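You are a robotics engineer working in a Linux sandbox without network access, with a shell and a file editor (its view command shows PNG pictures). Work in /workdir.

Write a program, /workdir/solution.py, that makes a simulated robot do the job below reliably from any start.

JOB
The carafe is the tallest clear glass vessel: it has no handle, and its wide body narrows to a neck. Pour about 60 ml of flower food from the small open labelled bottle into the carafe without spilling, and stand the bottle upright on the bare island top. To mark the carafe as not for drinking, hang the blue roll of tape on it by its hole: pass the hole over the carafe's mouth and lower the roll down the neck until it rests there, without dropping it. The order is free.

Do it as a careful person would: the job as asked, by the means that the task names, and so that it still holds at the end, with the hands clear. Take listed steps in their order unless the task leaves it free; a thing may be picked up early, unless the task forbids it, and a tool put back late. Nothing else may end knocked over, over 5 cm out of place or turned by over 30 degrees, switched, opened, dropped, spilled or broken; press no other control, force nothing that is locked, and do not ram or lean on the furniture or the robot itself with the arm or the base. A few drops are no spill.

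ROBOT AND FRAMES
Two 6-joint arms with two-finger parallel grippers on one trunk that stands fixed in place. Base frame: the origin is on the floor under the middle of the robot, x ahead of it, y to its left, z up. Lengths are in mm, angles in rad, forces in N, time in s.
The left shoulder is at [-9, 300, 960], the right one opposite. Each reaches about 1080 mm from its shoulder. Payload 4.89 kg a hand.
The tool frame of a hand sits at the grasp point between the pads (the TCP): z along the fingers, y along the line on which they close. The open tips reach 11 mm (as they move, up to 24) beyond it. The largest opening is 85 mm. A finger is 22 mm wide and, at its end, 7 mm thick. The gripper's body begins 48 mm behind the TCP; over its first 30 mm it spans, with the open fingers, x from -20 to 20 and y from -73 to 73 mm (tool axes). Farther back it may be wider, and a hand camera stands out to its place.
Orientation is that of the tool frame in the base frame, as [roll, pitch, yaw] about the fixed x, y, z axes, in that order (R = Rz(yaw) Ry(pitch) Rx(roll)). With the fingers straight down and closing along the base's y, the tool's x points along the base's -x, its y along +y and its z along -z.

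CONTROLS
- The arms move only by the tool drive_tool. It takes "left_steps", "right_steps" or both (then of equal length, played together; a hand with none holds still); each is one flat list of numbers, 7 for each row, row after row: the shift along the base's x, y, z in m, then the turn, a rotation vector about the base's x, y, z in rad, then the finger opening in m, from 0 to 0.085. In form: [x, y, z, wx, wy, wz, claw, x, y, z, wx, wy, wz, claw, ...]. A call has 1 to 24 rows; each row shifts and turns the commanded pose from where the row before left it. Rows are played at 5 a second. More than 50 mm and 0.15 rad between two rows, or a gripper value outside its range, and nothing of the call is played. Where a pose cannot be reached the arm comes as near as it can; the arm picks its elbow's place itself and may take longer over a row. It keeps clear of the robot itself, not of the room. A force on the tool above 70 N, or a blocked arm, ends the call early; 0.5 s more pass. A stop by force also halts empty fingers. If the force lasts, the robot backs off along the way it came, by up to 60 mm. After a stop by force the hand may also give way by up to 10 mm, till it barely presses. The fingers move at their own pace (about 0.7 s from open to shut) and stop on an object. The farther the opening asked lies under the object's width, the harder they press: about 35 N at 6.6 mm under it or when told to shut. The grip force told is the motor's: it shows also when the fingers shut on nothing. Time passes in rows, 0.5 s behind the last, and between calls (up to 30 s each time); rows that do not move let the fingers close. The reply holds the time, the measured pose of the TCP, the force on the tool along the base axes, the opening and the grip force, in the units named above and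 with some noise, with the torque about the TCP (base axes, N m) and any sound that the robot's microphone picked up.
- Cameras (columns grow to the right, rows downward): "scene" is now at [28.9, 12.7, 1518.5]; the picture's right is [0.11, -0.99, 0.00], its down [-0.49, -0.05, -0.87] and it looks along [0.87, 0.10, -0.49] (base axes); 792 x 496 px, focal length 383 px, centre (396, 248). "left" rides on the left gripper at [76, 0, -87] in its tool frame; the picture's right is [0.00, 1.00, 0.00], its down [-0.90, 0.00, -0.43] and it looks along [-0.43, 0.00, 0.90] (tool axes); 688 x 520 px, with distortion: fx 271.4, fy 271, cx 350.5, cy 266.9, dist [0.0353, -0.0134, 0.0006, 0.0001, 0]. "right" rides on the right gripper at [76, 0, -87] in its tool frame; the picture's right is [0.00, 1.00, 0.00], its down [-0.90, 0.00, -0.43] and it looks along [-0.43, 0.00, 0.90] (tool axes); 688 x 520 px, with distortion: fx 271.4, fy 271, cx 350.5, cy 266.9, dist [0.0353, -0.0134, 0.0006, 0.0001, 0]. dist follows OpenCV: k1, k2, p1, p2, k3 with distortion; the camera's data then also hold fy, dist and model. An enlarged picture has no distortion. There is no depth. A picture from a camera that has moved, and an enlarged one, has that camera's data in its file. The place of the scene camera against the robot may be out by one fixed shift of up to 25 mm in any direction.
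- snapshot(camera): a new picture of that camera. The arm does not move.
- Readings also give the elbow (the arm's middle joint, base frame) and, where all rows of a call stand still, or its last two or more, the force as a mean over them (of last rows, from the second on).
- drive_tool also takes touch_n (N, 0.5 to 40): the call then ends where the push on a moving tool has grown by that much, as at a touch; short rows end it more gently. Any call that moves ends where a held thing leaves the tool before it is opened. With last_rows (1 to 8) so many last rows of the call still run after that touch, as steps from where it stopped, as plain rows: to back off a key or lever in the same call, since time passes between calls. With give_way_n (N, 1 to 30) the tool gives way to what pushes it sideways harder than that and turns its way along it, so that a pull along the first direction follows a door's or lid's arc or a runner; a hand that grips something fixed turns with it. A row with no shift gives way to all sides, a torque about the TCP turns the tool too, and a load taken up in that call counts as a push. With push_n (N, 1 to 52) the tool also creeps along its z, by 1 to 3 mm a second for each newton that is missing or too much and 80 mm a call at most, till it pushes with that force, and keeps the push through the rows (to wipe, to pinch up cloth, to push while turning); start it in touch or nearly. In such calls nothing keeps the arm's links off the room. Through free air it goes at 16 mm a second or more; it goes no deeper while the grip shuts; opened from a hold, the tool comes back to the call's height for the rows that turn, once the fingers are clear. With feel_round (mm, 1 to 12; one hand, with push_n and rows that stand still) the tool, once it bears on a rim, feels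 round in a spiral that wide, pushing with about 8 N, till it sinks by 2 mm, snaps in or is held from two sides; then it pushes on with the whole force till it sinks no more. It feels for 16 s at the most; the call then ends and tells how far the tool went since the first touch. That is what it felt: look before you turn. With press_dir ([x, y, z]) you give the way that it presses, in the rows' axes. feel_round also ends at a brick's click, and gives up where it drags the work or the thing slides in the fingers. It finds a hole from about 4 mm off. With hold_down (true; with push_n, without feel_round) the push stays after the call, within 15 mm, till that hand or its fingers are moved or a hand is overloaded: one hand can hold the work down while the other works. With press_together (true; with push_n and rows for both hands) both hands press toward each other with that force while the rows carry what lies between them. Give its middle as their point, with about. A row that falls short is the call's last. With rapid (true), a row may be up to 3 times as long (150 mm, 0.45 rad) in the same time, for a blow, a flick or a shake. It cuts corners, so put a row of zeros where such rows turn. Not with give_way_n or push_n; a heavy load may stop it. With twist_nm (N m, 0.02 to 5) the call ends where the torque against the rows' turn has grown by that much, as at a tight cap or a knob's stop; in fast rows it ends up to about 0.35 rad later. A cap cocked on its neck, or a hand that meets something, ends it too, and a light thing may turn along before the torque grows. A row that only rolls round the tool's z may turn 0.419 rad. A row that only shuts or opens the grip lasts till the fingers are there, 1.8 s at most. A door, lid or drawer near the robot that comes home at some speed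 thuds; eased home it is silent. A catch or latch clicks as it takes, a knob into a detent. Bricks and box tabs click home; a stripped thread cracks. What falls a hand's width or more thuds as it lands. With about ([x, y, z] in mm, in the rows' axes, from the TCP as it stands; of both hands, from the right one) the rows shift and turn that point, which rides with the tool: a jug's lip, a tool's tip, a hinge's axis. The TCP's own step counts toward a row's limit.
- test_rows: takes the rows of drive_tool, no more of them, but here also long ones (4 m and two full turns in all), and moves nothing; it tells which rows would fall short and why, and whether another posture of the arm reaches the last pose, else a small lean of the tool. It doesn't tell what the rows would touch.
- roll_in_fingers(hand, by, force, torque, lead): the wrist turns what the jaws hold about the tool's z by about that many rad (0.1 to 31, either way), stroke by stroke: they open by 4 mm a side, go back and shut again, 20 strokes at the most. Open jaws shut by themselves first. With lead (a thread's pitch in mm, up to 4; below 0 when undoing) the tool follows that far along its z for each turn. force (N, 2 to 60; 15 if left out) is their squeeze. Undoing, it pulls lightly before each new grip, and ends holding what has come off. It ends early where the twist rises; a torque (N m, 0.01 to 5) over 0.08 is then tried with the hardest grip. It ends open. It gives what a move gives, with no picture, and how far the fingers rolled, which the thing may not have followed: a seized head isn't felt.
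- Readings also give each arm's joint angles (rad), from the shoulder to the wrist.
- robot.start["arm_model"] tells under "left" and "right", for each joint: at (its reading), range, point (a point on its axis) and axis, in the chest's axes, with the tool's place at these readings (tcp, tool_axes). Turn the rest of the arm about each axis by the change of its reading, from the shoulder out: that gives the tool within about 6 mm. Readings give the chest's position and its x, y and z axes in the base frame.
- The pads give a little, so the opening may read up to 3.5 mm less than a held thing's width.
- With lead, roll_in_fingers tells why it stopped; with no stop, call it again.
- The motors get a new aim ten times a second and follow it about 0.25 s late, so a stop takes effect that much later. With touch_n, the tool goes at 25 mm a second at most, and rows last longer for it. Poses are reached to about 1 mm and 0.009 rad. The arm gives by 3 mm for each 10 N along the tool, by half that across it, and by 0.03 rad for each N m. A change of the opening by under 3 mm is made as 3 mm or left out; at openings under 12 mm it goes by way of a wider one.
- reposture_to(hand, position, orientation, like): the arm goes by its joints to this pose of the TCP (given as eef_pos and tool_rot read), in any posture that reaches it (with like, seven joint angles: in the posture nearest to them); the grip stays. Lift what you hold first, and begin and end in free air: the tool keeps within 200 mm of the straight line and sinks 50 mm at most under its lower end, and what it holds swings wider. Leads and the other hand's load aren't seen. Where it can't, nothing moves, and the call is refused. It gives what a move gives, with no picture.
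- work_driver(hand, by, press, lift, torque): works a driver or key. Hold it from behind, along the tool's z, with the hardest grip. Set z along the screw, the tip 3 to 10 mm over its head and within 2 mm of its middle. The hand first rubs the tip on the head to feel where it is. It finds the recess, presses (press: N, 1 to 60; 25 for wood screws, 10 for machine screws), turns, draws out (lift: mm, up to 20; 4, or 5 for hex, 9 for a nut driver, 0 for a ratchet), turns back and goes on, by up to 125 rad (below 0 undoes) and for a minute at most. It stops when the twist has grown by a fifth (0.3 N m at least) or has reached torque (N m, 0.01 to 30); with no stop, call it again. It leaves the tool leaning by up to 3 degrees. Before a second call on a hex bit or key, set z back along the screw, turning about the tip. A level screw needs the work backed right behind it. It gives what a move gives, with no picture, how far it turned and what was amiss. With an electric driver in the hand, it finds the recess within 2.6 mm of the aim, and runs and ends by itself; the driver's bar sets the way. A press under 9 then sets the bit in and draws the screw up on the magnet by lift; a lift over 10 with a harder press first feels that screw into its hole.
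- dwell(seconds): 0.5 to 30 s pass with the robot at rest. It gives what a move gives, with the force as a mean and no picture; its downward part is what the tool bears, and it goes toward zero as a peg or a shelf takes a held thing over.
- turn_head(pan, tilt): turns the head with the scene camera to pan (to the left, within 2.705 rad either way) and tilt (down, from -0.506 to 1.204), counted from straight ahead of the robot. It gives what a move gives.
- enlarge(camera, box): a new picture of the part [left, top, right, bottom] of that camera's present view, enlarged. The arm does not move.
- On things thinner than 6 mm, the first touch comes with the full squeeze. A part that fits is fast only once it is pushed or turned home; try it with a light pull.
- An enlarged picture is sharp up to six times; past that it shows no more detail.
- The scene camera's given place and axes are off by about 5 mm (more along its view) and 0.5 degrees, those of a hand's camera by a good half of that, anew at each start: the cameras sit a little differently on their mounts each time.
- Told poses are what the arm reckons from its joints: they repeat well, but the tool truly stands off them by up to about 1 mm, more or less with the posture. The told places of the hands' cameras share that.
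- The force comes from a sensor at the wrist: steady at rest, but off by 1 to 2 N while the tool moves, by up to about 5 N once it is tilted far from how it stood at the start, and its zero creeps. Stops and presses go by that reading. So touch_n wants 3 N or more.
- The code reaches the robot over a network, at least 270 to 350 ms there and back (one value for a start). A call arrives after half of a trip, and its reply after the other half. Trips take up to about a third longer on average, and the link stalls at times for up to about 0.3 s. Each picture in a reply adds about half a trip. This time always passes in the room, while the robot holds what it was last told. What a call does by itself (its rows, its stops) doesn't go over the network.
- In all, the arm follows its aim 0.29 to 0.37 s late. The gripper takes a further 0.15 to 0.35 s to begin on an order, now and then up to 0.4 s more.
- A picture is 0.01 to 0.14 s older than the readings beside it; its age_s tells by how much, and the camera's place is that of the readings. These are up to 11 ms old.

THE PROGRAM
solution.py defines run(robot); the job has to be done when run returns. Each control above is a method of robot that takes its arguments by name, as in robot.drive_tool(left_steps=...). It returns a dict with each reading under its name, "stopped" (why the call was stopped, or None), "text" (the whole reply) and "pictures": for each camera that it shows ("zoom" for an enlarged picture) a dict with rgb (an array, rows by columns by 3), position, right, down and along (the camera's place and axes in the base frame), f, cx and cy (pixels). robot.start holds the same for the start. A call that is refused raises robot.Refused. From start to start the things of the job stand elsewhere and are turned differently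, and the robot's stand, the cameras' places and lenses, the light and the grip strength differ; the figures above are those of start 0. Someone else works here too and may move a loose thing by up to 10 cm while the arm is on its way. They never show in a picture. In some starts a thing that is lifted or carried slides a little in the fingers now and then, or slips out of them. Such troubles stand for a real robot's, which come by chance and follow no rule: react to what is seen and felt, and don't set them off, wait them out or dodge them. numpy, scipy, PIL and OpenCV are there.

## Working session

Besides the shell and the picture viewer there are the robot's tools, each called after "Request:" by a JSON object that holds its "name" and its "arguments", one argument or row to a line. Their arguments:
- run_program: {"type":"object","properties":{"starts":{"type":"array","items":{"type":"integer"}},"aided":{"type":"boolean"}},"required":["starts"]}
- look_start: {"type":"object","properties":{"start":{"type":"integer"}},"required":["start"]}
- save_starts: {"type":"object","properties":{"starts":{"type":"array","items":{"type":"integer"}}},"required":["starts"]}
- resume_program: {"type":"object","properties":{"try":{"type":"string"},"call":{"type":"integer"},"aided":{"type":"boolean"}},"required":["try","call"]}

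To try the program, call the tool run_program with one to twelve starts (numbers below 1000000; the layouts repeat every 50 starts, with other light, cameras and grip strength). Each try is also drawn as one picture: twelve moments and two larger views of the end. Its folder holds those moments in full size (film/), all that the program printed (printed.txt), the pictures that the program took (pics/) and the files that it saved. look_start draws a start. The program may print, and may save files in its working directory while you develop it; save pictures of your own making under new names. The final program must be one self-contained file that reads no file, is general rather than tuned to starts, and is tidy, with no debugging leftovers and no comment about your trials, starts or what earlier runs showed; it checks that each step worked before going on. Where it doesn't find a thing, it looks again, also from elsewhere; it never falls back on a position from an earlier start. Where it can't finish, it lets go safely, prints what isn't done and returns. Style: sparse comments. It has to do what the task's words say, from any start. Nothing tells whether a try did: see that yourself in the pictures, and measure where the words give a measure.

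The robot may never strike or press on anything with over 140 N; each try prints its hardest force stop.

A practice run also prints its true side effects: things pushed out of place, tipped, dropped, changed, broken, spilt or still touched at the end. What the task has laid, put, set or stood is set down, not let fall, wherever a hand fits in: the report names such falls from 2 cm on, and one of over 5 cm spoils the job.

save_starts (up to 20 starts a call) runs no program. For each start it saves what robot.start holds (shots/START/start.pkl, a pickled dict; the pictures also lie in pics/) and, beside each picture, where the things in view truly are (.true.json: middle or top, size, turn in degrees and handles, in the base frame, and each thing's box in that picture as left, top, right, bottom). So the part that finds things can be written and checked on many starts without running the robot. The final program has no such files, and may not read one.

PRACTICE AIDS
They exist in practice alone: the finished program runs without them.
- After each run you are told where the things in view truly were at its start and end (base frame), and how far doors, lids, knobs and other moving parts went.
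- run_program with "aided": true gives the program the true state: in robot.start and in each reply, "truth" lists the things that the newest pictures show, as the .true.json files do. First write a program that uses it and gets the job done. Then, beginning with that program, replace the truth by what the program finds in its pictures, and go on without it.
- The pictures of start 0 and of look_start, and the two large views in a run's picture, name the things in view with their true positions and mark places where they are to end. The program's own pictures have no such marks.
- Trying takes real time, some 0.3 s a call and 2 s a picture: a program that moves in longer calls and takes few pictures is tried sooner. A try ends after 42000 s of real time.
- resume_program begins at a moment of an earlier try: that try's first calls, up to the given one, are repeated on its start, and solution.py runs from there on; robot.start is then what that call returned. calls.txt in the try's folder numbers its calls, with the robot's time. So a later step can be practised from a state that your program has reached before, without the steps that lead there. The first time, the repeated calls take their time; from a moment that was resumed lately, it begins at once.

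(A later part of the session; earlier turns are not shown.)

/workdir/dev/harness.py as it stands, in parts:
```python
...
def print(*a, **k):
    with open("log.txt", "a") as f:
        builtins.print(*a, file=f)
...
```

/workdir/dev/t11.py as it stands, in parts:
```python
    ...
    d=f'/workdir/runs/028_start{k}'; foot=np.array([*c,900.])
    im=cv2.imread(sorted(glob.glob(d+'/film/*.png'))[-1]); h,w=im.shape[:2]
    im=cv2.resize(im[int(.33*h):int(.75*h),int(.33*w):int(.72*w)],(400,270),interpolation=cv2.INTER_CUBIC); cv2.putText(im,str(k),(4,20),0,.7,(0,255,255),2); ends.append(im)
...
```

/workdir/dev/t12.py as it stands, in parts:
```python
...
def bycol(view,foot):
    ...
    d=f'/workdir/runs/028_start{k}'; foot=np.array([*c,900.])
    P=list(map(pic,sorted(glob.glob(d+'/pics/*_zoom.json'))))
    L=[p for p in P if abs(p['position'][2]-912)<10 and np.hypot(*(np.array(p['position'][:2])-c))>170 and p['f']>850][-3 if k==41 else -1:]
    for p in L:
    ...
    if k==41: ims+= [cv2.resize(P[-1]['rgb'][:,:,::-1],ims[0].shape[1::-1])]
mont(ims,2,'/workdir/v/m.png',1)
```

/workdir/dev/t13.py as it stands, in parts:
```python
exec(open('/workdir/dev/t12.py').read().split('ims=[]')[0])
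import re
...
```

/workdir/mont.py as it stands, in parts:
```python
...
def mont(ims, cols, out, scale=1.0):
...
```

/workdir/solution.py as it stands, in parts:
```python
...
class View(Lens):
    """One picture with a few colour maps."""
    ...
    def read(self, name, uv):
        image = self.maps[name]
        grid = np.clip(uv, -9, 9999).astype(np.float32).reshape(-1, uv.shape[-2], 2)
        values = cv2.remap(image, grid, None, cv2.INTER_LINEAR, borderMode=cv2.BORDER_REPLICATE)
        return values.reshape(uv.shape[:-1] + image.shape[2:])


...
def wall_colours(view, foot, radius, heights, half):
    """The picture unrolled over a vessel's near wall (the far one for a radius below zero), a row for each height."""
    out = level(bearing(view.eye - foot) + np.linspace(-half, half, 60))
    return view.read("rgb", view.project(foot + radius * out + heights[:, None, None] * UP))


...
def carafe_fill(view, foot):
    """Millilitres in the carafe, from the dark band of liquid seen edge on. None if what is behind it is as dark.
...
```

Request:
{"name": "run_program", "arguments": {
  "starts": [41,20073,21074,22075,30040,31041,32042,33045,34047,35048,36049,37036]
}}

```text
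start 41: the program ran to its end; ended at 298 s after 142 calls; force stops 0; side effects: none; picture: runs/029_start41/film.png
truly, at the start (base frame, mm): bottle of flower food middle [708.0, -287.0, 974.0], turned 123.0 degrees; carafe middle [695.0, -166.0, 1025.0], turned 176.0 degrees; island top top [1110.0, 150.0, 900.0], turned -90.0 degrees; masking tape middle [828.0, 94.0, 912.0], turned 87.0 degrees
truly, at the end (base frame, mm): bottle of flower food middle [707.0, -287.0, 974.0], turned 91.0 degrees; carafe middle [695.0, -166.0, 1025.0], turned 176.0 degrees; island top top [1110.0, 150.0, 900.0], turned -90.0 degrees; masking tape middle [695.0, -166.0, 1065.0], turned 2.0 degrees
truly, parts that move: top left island unit drawer slides from 0 (shut) to 475 (open) mm: 0 at the start, 0 to 0 on the way, 0 at the end; second left island unit drawer slides from 0 (shut) to 475 (open) mm: 0 at the start, 0 to 0 on the way, 0 at the end; left vase cupboard door turns from 0 (shut) to 108 (open) degrees: 0 at the start, 0 to 0 on the way, 0 at the end
Trouble: the roll no longer lies where it was put
Done: the roll hangs on the carafe, which holds about 62 ml.

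start 20073: the program ran to its end; ended at 244 s after 113 calls; force stops 0; side effects: none; picture: runs/029_start20073/film.png
truly, at the start (base frame, mm): bottle of flower food middle [819.0, -255.0, 974.0], turned -6.0 degrees; carafe middle [825.0, 35.0, 1025.0], turned -78.0 degrees; island top top [1060.0, 200.0, 900.0], turned -90.0 degrees; masking tape middle [698.0, 270.0, 912.0], turned -135.0 degrees
truly, at the end (base frame, mm): bottle of flower food middle [820.0, -256.0, 974.0], turned -7.0 degrees; carafe middle [825.0, 35.0, 1025.0], turned -78.0 degrees; island top top [1060.0, 200.0, 900.0], turned -90.0 degrees; masking tape middle [825.0, 35.0, 1065.0], turned -154.0 degrees
truly, parts that move: kitchen scale tare button slides from 0 (shut) to 2 (open) mm: -0 at the start, -0 to -0 on the way, -0 at the end; top left island unit drawer slides from 0 (shut) to 475 (open) mm: 0 at the start, 0 to 0 on the way, 0 at the end; second left island unit drawer slides from 0 (shut) to 475 (open) mm: 0 at the start, 0 to 0 on the way, 0 at the end
Done: the roll hangs on the carafe, which holds about 60 ml.

start 21074: the program ran to its end; ended at 238 s after 122 calls; force stops 0; side effects: none; picture: runs/029_start21074/film.png
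truly, at the start (base frame, mm): bottle of flower food middle [859.0, -162.0, 974.0], turned -124.0 degrees; carafe middle [724.0, -82.0, 1025.0], turned -36.0 degrees; island top top [1110.0, 200.0, 900.0], turned -90.0 degrees; masking tape middle [811.0, 121.0, 912.0], turned -27.0 degrees
truly, at the end (base frame, mm): bottle of flower food middle [858.0, -161.0, 974.0], turned -142.0 degrees; carafe middle [724.0, -82.0, 1025.0], turned -36.0 degrees; island top top [1110.0, 200.0, 900.0], turned -90.0 degrees; masking tape middle [724.0, -82.0, 1065.0], turned -53.0 degrees
truly, parts that move: top left island unit drawer slides from 0 (shut) to 475 (open) mm: 0 at the start, 0 to 0 on the way, 0 at the end; second left island unit drawer slides from 0 (shut) to 475 (open) mm: 0 at the start, 0 to 0 on the way, 0 at the end; left vase cupboard door turns from 0 (shut) to 108 (open) degrees: 0 at the start, 0 to 0 on the way, 0 at the end
Done: the roll hangs on the carafe, which holds about 63 ml.

start 22075: the program ran to its end; ended at 237 s after 122 calls; force stops 0; side effects: none; picture: runs/029_start22075/film.png
truly, at the start (base frame, mm): bottle of flower food middle [616.0, -226.0, 974.0], turned -150.0 degrees; carafe middle [721.0, -79.0, 1025.0], turned 95.0 degrees; island top top [1010.0, 200.0, 900.0], turned -90.0 degrees; masking tape middle [594.0, 175.0, 912.0], turned 2.0 degrees
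truly, at the end (base frame, mm): bottle of flower food middle [618.0, -227.0, 974.0], turned -149.0 degrees; carafe middle [721.0, -79.0, 1025.0], turned 95.0 degrees; island top top [1010.0, 200.0, 900.0], turned -90.0 degrees; masking tape middle [721.0, -79.0, 1065.0], turned -28.0 degrees
truly, parts that move: top left island unit drawer slides from 0 (shut) to 475 (open) mm: 0 at the start, 0 to 0 on the way, 0 at the end; kitchen scale tare button slides from 0 (shut) to 2 (open) mm: -0 at the start, -0 to -0 on the way, -0 at the end; second left island unit drawer slides from 0 (shut) to 475 (open) mm: 0 at the start, 0 to 0 on the way, 0 at the end; left vase cupboard door turns from 0 (shut) to 108 (open) degrees: 0 at the start, 0 to 0 on the way, 0 at the end
Done: the roll hangs on the carafe, which holds about 62 ml.

start 30040: the program ran to its end; ended at 257 s after 123 calls; force stops 0; side effects: none; picture: runs/029_start30040/film.png
truly, at the start (base frame, mm): bottle of flower food middle [604.0, -222.0, 974.0], turned -171.0 degrees; carafe middle [740.0, 94.0, 1025.0], turned 80.0 degrees; island top top [1010.0, 150.0, 900.0], turned -90.0 degrees; masking tape middle [735.0, 270.0, 912.0], turned -147.0 degrees
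truly, at the end (base frame, mm): bottle of flower food middle [604.0, -223.0, 974.0], turned -171.0 degrees; carafe middle [740.0, 94.0, 1025.0], turned 80.0 degrees; island top top [1010.0, 150.0, 900.0], turned -90.0 degrees; masking tape middle [740.0, 94.0, 1065.0], turned 150.0 degrees
truly, parts that move: kitchen scale tare button slides from 0 (shut) to 2 (open) mm: -0 at the start, -0 to -0 on the way, -0 at the end; top left island unit drawer slides from 0 (shut) to 475 (open) mm: 0 at the start, 0 to 0 on the way, 0 at the end; ink pad lid turns from 0 (shut) to 180 (open) degrees: 180 at the start, 180 to 180 on the way, 180 at the end; second left island unit drawer slides from 0 (shut) to 475 (open) mm: 0 at the start, 0 to 0 on the way, 0 at the end
Trouble: the roll is not where it was
Done: the roll hangs on the carafe, which holds about 63 ml.

start 31041: the program ran to its end; ended at 249 s after 119 calls; force stops 0; side effects: none; picture: runs/029_start31041/film.png
truly, at the start (base frame, mm): bottle of flower food middle [708.0, -287.0, 974.0], turned 123.0 degrees; carafe middle [695.0, -166.0, 1025.0], turned 176.0 degrees; island top top [1110.0, 150.0, 900.0], turned -90.0 degrees; masking tape middle [828.0, 94.0, 912.0], turned 87.0 degrees
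truly, at the end (base frame, mm): bottle of flower food middle [708.0, -287.0, 974.0], turned 101.0 degrees; carafe middle [695.0, -166.0, 1025.0], turned 176.0 degrees; island top top [1110.0, 150.0, 900.0], turned -90.0 degrees; masking tape middle [695.0, -166.0, 1066.0], turned -4.0 degrees
truly, parts that move: top left island unit drawer slides from 0 (shut) to 475 (open) mm: 0 at the start, 0 to 0 on the way, 0 at the end; second left island unit drawer slides from 0 (shut) to 475 (open) mm: 0 at the start, 0 to 0 on the way, 0 at the end; left vase cupboard door turns from 0 (shut) to 108 (open) degrees: 0 at the start, 0 to 0 on the way, 0 at the end
Done: the roll hangs on the carafe, which holds about 60 ml.

start 32042: the program ran to its end; ended at 240 s after 117 calls; force stops 0; side effects: none; picture: runs/029_start32042/film.png
truly, at the start (base frame, mm): bottle of flower food middle [621.0, -256.0, 974.0], turned 3.0 degrees; carafe middle [691.0, 61.0, 1025.0], turned 180.0 degrees; island top top [1060.0, 200.0, 900.0], turned -90.0 degrees; masking tape middle [690.0, 300.0, 912.0], turned 163.0 degrees
truly, at the end (base frame, mm): bottle of flower food middle [648.0, -254.0, 974.0], turned 8.0 degrees; carafe middle [691.0, 61.0, 1025.0], turned 180.0 degrees; island top top [1060.0, 200.0, 900.0], turned -90.0 degrees; masking tape middle [691.0, 61.0, 1065.0], turned 144.0 degrees
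truly, parts that move: kitchen scale tare button slides from 0 (shut) to 2 (open) mm: -0 at the start, -0 to -0 on the way, -0 at the end; top left island unit drawer slides from 0 (shut) to 475 (open) mm: 0 at the start, 0 to 0 on the way, 0 at the end; second left island unit drawer slides from 0 (shut) to 475 (open) mm: 0 at the start, 0 to 0 on the way, 0 at the end
Done: the roll hangs on the carafe, which holds about 59 ml.

start 33045: the program ran to its end; ended at 244 s after 122 calls; force stops 0; side effects: none; picture: runs/029_start33045/film.png
truly, at the start (base frame, mm): bottle of flower food middle [647.0, -91.0, 974.0], turned 128.0 degrees; carafe middle [670.0, 70.0, 1025.0], turned 104.0 degrees; island top top [1060.0, 250.0, 900.0], turned -90.0 degrees; masking tape middle [678.0, 253.0, 912.0], turned -109.0 degrees
truly, at the end (base frame, mm): bottle of flower food middle [647.0, -89.0, 974.0], turned 131.0 degrees; carafe middle [670.0, 70.0, 1025.0], turned 104.0 degrees; island top top [1060.0, 250.0, 900.0], turned -90.0 degrees; masking tape middle [670.0, 70.0, 1065.0], turned -128.0 degrees
truly, parts that move: top left island unit drawer slides from 0 (shut) to 475 (open) mm: 0 at the start, 0 to 0 on the way, 0 at the end; kitchen scale tare button slides from 0 (shut) to 2 (open) mm: -0 at the start, -0 to -0 on the way, -0 at the end; second left island unit drawer slides from 0 (shut) to 475 (open) mm: 0 at the start, 0 to 0 on the way, 0 at the end; left vase cupboard door turns from 0 (shut) to 108 (open) degrees: 0 at the start, 0 to 0 on the way, 0 at the end
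Done: the roll hangs on the carafe, which holds about 62 ml.

start 34047: the program ran to its end; ended at 237 s after 113 calls; force stops 0; side effects: none; picture: runs/029_start34047/film.png
truly, at the start (base frame, mm): bottle of flower food middle [740.0, -155.0, 974.0], turned -140.0 degrees; carafe middle [674.0, -11.0, 1025.0], turned -114.0 degrees; island top top [1060.0, 200.0, 900.0], turned -90.0 degrees; masking tape middle [671.0, 258.0, 912.0], turned 107.0 degrees
truly, at the end (base frame, mm): bottle of flower food middle [740.0, -155.0, 974.0], turned -161.0 degrees; carafe middle [674.0, -11.0, 1025.0], turned -114.0 degrees; island top top [1060.0, 200.0, 900.0], turned -90.0 degrees; masking tape middle [674.0, -11.0, 1065.0], turned 77.0 degrees
truly, parts that move: kitchen scale tare button slides from 0 (shut) to 2 (open) mm: -0 at the start, -0 to -0 on the way, -0 at the end; top left island unit drawer slides from 0 (shut) to 475 (open) mm: 0 at the start, 0 to 0 on the way, 0 at the end; second left island unit drawer slides from 0 (shut) to 475 (open) mm: 0 at the start, 0 to 0 on the way, 0 at the end; left vase cupboard door turns from 0 (shut) to 108 (open) degrees: 0 at the start, 0 to 0 on the way, 0 at the end
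Done: the roll hangs on the carafe, which holds about 62 ml.

start 35048: the program ran to its end; ended at 247 s after 127 calls; force stops 0; side effects: none; picture: runs/029_start35048/film.png
truly, at the start (base frame, mm): bottle of flower food middle [798.0, -175.0, 974.0], turned 160.0 degrees; carafe middle [862.0, -48.0, 1025.0], turned 172.0 degrees; island top top [1060.0, 150.0, 900.0], turned -90.0 degrees; masking tape middle [714.0, 72.0, 912.0], turned -94.0 degrees
truly, at the end (base frame, mm): bottle of flower food middle [798.0, -177.0, 974.0], turned 159.0 degrees; carafe middle [862.0, -48.0, 1025.0], turned 172.0 degrees; island top top [1060.0, 150.0, 900.0], turned -90.0 degrees; masking tape middle [862.0, -48.0, 1065.0], turned -157.0 degrees
truly, parts that move: top left island unit drawer slides from 0 (shut) to 475 (open) mm: 0 at the start, 0 to 0 on the way, 0 at the end; kitchen scale tare button slides from 0 (shut) to 2 (open) mm: -0 at the start, -0 to -0 on the way, -0 at the end; left vase cupboard door turns from 0 (shut) to 108 (open) degrees: 0 at the start, 0 to 0 on the way, 0 at the end
Trouble: the roll is not where it was
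Done: the roll hangs on the carafe, which holds about 62 ml.

start 36049: the program ran to its end; ended at 258 s after 133 calls; force stops 0; side effects: none; picture: runs/029_start36049/film.png
truly, at the start (base frame, mm): bottle of flower food middle [942.0, 38.0, 974.0], turned 111.0 degrees; carafe middle [752.0, -50.0, 1025.0], turned -18.0 degrees; island top top [1110.0, 250.0, 900.0], turned -90.0 degrees; masking tape middle [770.0, 205.0, 912.0], turned -27.0 degrees
truly, at the end (base frame, mm): bottle of flower food middle [939.0, 40.0, 974.0], turned 126.0 degrees; carafe middle [752.0, -50.0, 1025.0], turned -18.0 degrees; island top top [1110.0, 250.0, 900.0], turned -90.0 degrees; masking tape middle [752.0, -50.0, 1065.0], turned -47.0 degrees
truly, parts that move: top left island unit drawer slides from 0 (shut) to 475 (open) mm: 0 at the start, 0 to 0 on the way, 0 at the end; second left island unit drawer slides from 0 (shut) to 475 (open) mm: 0 at the start, 0 to 0 on the way, 0 at the end; left vase cupboard door turns from 0 (shut) to 108 (open) degrees: 0 at the start, 0 to 0 on the way, 0 at the end
Done: the roll hangs on the carafe, which holds about 60 ml.

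start 37036: the program ran to its end; ended at 246 s after 122 calls; force stops 0; side effects: none; picture: runs/029_start37036/film.png
truly, at the start (base frame, mm): bottle of flower food middle [667.0, -160.0, 974.0], turned 77.0 degrees; carafe middle [778.0, -205.0, 1025.0], turned 170.0 degrees; island top top [1060.0, 150.0, 900.0], turned -90.0 degrees; masking tape middle [764.0, 61.0, 912.0], turned 13.0 degrees
truly, at the end (base frame, mm): bottle of flower food middle [667.0, -164.0, 974.0], turned 103.0 degrees; carafe middle [778.0, -205.0, 1025.0], turned 170.0 degrees; island top top [1060.0, 150.0, 900.0], turned -90.0 degrees; masking tape middle [778.0, -205.0, 1065.0], turned -48.0 degrees
truly, parts that move: top left island unit drawer slides from 0 (shut) to 475 (open) mm: 0 at the start, 0 to 0 on the way, 0 at the end; kitchen scale tare button slides from 0 (shut) to 2 (open) mm: -0 at the start, -0 to -0 on the way, -0 at the end; left vase cupboard door turns from 0 (shut) to 108 (open) degrees: 0 at the start, 0 to 0 on the way, 0 at the end
Done: the roll hangs on the carafe, which holds about 62 ml.
```

```bash
cd /workdir && cat > dev/t14.py <<'EOF'
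exec(open('/workdir/dev/t12.py').read().split('ims=[]')[0])
C={41:(695,-166),20073:(825,35),21074:(724,-82),22075:(721,-79),30040:(740,94),31041:(695,-166),32042:(691,61),33045:(670,70),34047:(674,-11),35048:(862,-48),36049:(752,-50),37036:(778,-205)}
tiles=[]
for k,c in C.items():
    d=f'/workdir/runs/029_start{k}'; foot=np.array([*c,900.])
    im=cv2.imread(sorted(glob.glob(d+'/film/*.png'))[-1]); h,w=im.shape[:2]
    im=cv2.resize(im[int(.33*h):int(.75*h),int(.33*w):int(.72*w)],(380,250),interpolation=cv2.INTER_CUBIC); cv2.putText(im,str(k),(4,20),0,.7,(0,255,255),2)
    L=[p for p in map(pic,sorted(glob.glob(d+'/pics/*_zoom.json'))) if abs(p['position'][2]-912)<10 and np.hypot(*(np.array(p['position'][:2])-c))>170 and p['f']>850]
    v=View(L[-1]); hs=np.arange(0,26,.25)
    s=cv2.resize((np.clip(wall_colours(v,foot,47.5,hs,1.1)*1.3,0,1)[::-1,:,::-1]*255).astype(np.uint8),(380,len(hs)))
    tiles.append(np.vstack([im,s])); print(k,round(carafe_fill(v,foot)),bycol(v,foot))
mont(tiles,4,'/workdir/v/m.png',1)
EOF
python3 dev/t14.py
for d in runs/027_start4060 runs/027_start8066 runs/027_start3059 runs/029_*; do echo -n "${d#runs/} "; awk '{printf "%s", substr($4,1,2)=="dr"?"d":substr($4,1,2)=="en"?"E":substr($4,1,2)=="re"?"R":substr($4,1,2)=="dw"?"w":"."}' $d/calls.txt | cut -c36-; echo; done | grep .; cmp solution.py runs/029_start41/solution.py && echo same
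```

```text
41 62 [62. 62. 62. 60. 36. 56.]
20073 61 [63. 61. 60. 61. 62. 64.]
21074 64 [62. 63. 62. 62. 64. 65.]
22075 62 [62. 62. 62. 63. 62. 63.]
30040 63 [63. 64. 63. 62. 63. 61.]
31041 59 [59. 59. 59. 59. 46. 58.]
32042 60 [59. 60. 60. 60. 60. 60.]
33045 60 [60. 61. 61. 60. 56. 61.]
34047 62 [64. 63. 62. 63. 62. 64.]
35048 61 [61. 61. 62. 62. 62. 62.]
36049 59 [59. 59. 59. 59. 59. 60.]
37036 62 [62. 62. 62. 63. 60. 62.]
027_start4060 RddEdEddEdEddEdEdEdEdEddEdEdEdEddddddEddEdEdEdEdEdEdEdEdddEdEdEEdwEEEdwEddddEdddddEdd
027_start8066 RddEdEddEdEddEdEdEdEdEdEdEdEddEdEddddddEddEdEddEdEdEdEdEdEdddEdEdEEdwEEEdwEdddEdddddEdd
027_start3059 RddEdEddEdEddEdEdEdEdEdEdEdEdEdEdddddddEddEdEddEdEdEdEdEdEdddEdEdEEdwEEEdwEdddEdddddEdd
029_start20073 RddEdEddEdEddEdEdEdEdEdEddddddEddEdEddEdEdEdEdEdEdddEdEdEEdwEEEdwEdddEdddddEdd
029_start21074 RddEdEddEdEddEdEdEdEdEdEdEdEdEdEdddddddEddEdEddEdEdEdEdEdEdddEdEdEEdwEEEdwEdddEdddddEdd
029_start22075 RddEdEddEdEddEdEdEdEdEdEdEdEdEdEdddddddEddEdEddEdEdEdEdEdEdddEdEdEEdwEEEdwEdddEdddddEdd
029_start30040 ddEdddddRddEdEddEdEddEddEdEdEdEdEddddddEddEdEdEdEdEdEdEdEdddEddEdEEdwEEEdwEddddEdddddEdd
029_start31041 RddEdEddEdEddEdEdEdEdEdEdEdEdEddddddEddEdEdEdEdEdEdEdEdddEdEdEEdwEEEdwEddddEdddddEdd
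029_start32042 RddEdEddEdEddEdEdEdEdEdEdEdEddddddEddEdEddEdEdEdEdEdEdddEdEdEEdwEEEdwEdddEdddddEdd
029_start33045 RddEdEddEdEddEdEdEdEdEdEdEdEdEdEdddddddEddEdEddEdEdEdEdEdEdddEdEdEEdwEEEdwEdddEdddddEdd
029_start34047 RddEdEddEdEddEdEdEdEdEdEddddddEddEdEddEdEdEdEdEdEdddEdEdEEdwEEEdwEdddEdddddEdd
029_start35048 dEddEdddddRddEdEddEdEddEdEdEdEdEdEdEdEddddddEddEdEddEdEdEdEdEdEdddEdEdEEdwEEEdwEdddEdddddEdd
029_start36049 RddEdEddEdEddEdEdEdEdEdEdEdEddEdEdEdEdEdEdEdddddddEddEdEdEdEdEdEdEdEdddEdEdEEdwEEEdwEddddEdddddEdd
029_start37036 RddEdEddEdEddEdEdEdEdEdEdEdEdEdEdddddddEddEdEdEdEdEdEdEdEddddEdEdEEdwEEEdwEdddEdddddEdd
029_start41 RddEddddRdEddEdEddddEddEddEdddddRddEdEddEdEddEdEdEdEdEddddddEddEdEdEdEdEdEdEdEdddEdEdEEdwEEEdwEdddEdddddEdd
same
```

View /workdir/runs/029_start41/film.png

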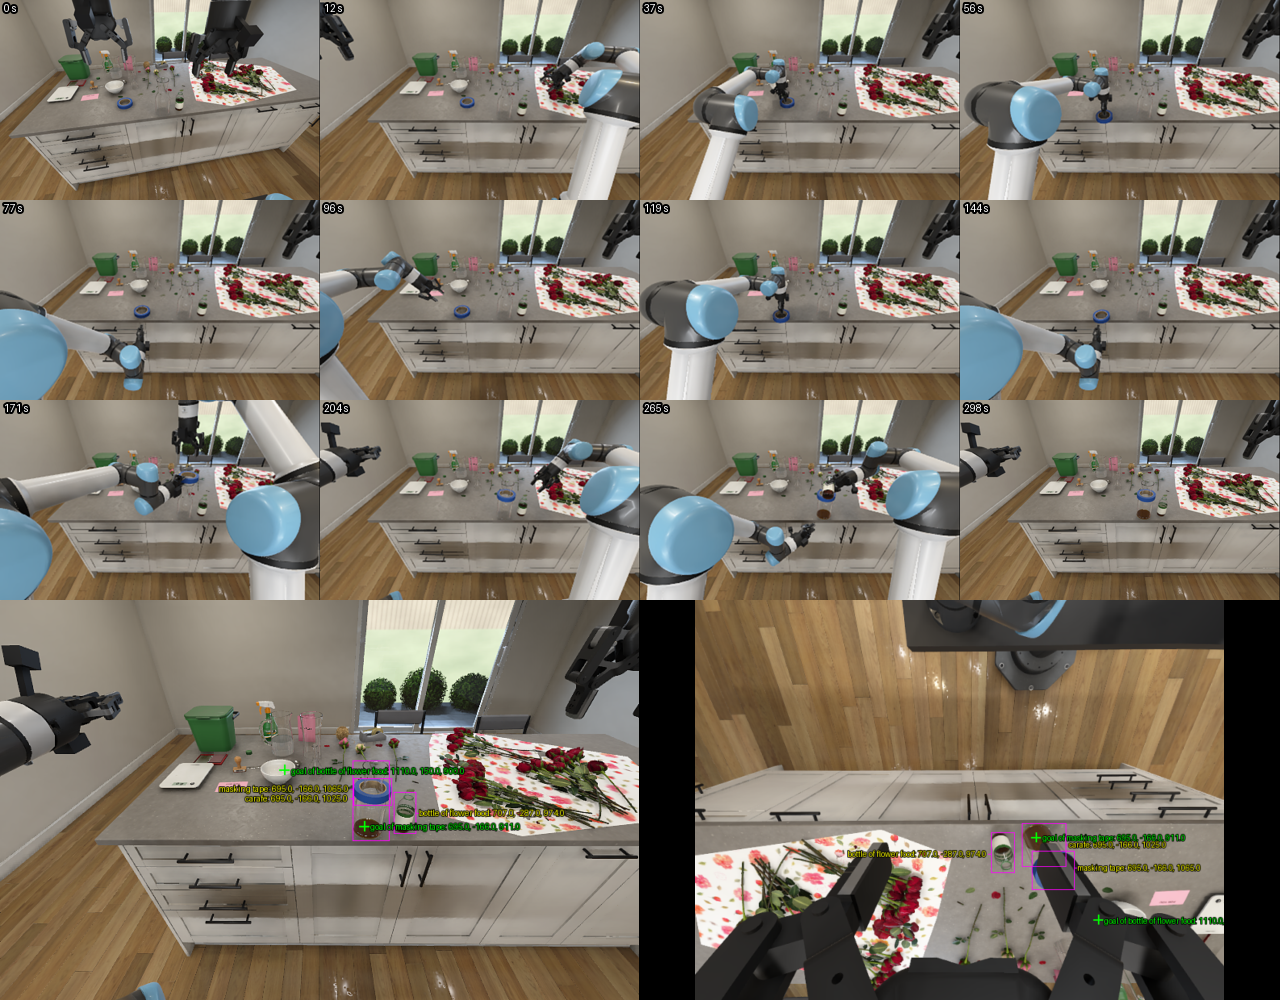

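View /workdir/v/m.png

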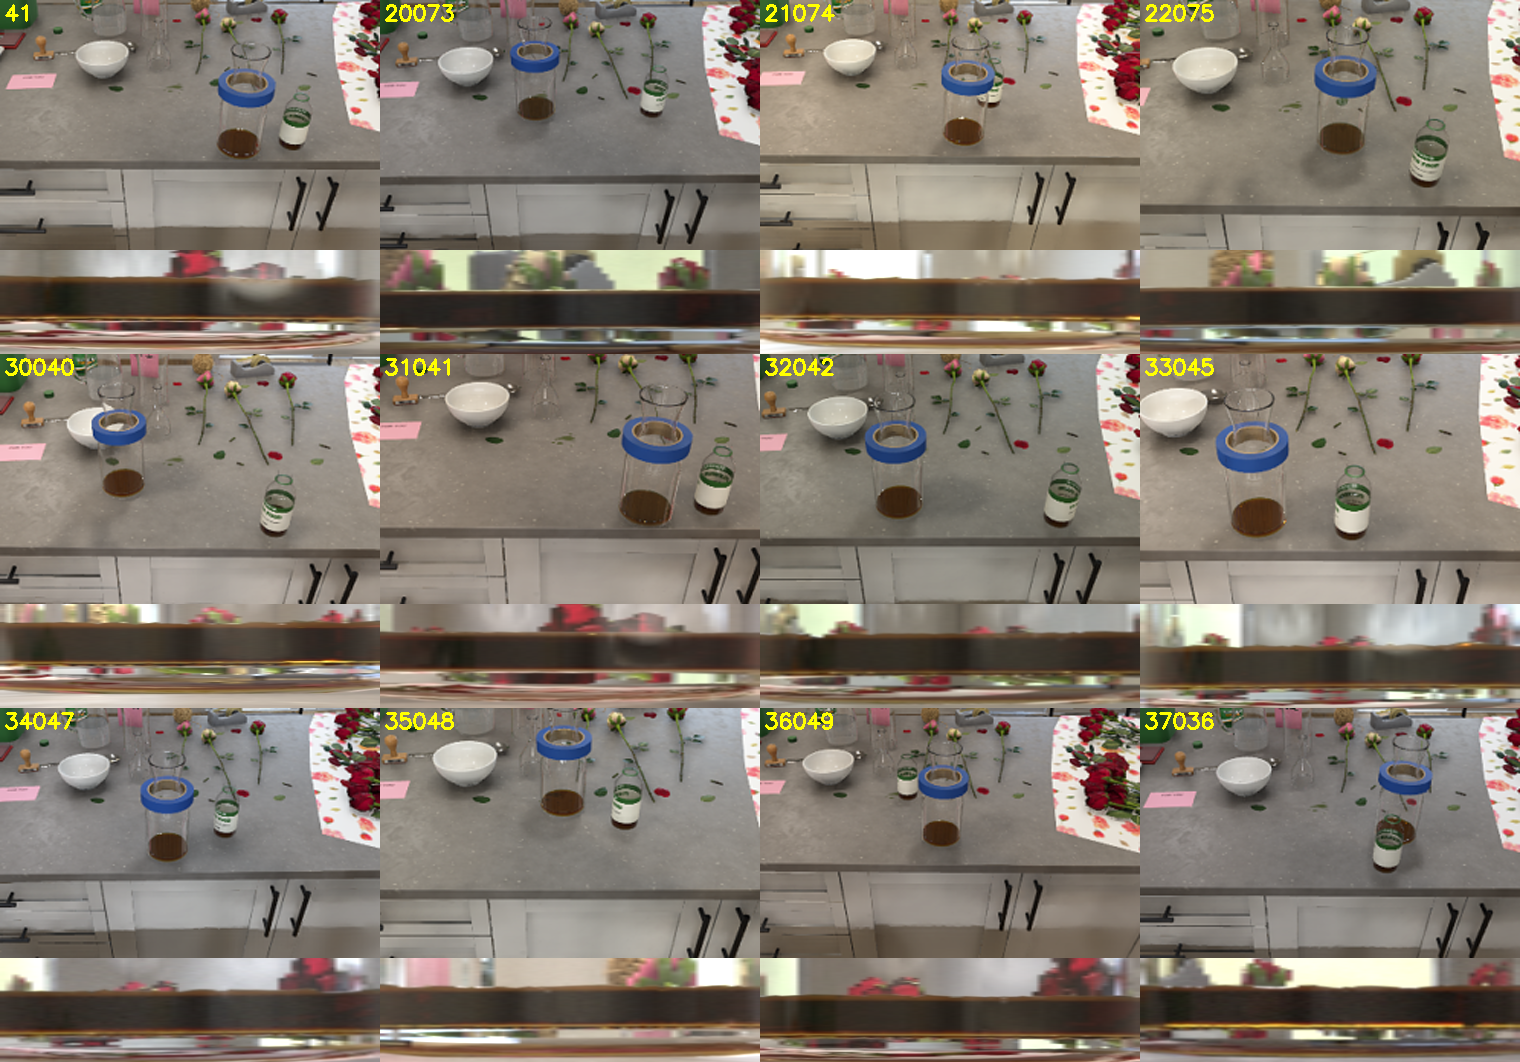

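```bash
cd /workdir && echo "36049:"; sed -n 52,80p runs/029_start36049/calls.txt | tr '\n' ';'; echo; echo "known rim touch, 4060 (call 58):"; sed -n 54,62p runs/027_start4060/calls.txt | tr '\n' ';'; echo; echo 30040:; sed -n 52,74p runs/029_start30040/calls.txt | tr '\n' ';'
```

```text
36049:
52 104.3 s drive_tool;53 104.6 s enlarge;54 106.7 s drive_tool;55 107.1 s enlarge;56 108.4 s drive_tool;57 108.7 s enlarge;58 110.0 s drive_tool;59 110.3 s enlarge;60 111.7 s drive_tool;61 112.0 s enlarge;62 113.3 s drive_tool;63 113.6 s enlarge;64 116.7 s drive_tool;65 118.2 s drive_tool;66 118.5 s enlarge;67 119.9 s drive_tool;68 120.1 s enlarge;69 121.6 s drive_tool;70 121.9 s enlarge;71 123.2 s drive_tool;72 123.5 s enlarge;73 124.9 s drive_tool;74 125.2 s enlarge;75 126.5 s drive_tool;76 126.8 s enlarge;77 128.2 s drive_tool;78 128.5 s enlarge;79 129.8 s drive_tool;80 132.6 s drive_tool;
known rim touch, 4060 (call 58):
54 102.9 s drive_tool;55 103.2 s enlarge;56 104.6 s drive_tool;57 104.9 s enlarge;58 107.9 s drive_tool;59 109.4 s drive_tool;60 109.8 s enlarge;61 111.1 s drive_tool;62 111.5 s enlarge;
30040:
52 99.0 s enlarge;53 101.5 s drive_tool;54 101.8 s enlarge;55 106.8 s drive_tool;56 109.6 s drive_tool;57 110.0 s enlarge;58 114.0 s drive_tool;59 117.6 s drive_tool;60 117.9 s enlarge;61 121.1 s drive_tool;62 121.5 s enlarge;63 123.7 s drive_tool;64 124.0 s enlarge;65 125.4 s drive_tool;66 125.8 s enlarge;67 127.2 s drive_tool;68 127.5 s enlarge;69 131.3 s drive_tool;70 134.7 s drive_tool;71 138.7 s drive_tool;72 141.8 s drive_tool;73 143.7 s drive_tool;74 146.3 s drive_tool;
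```

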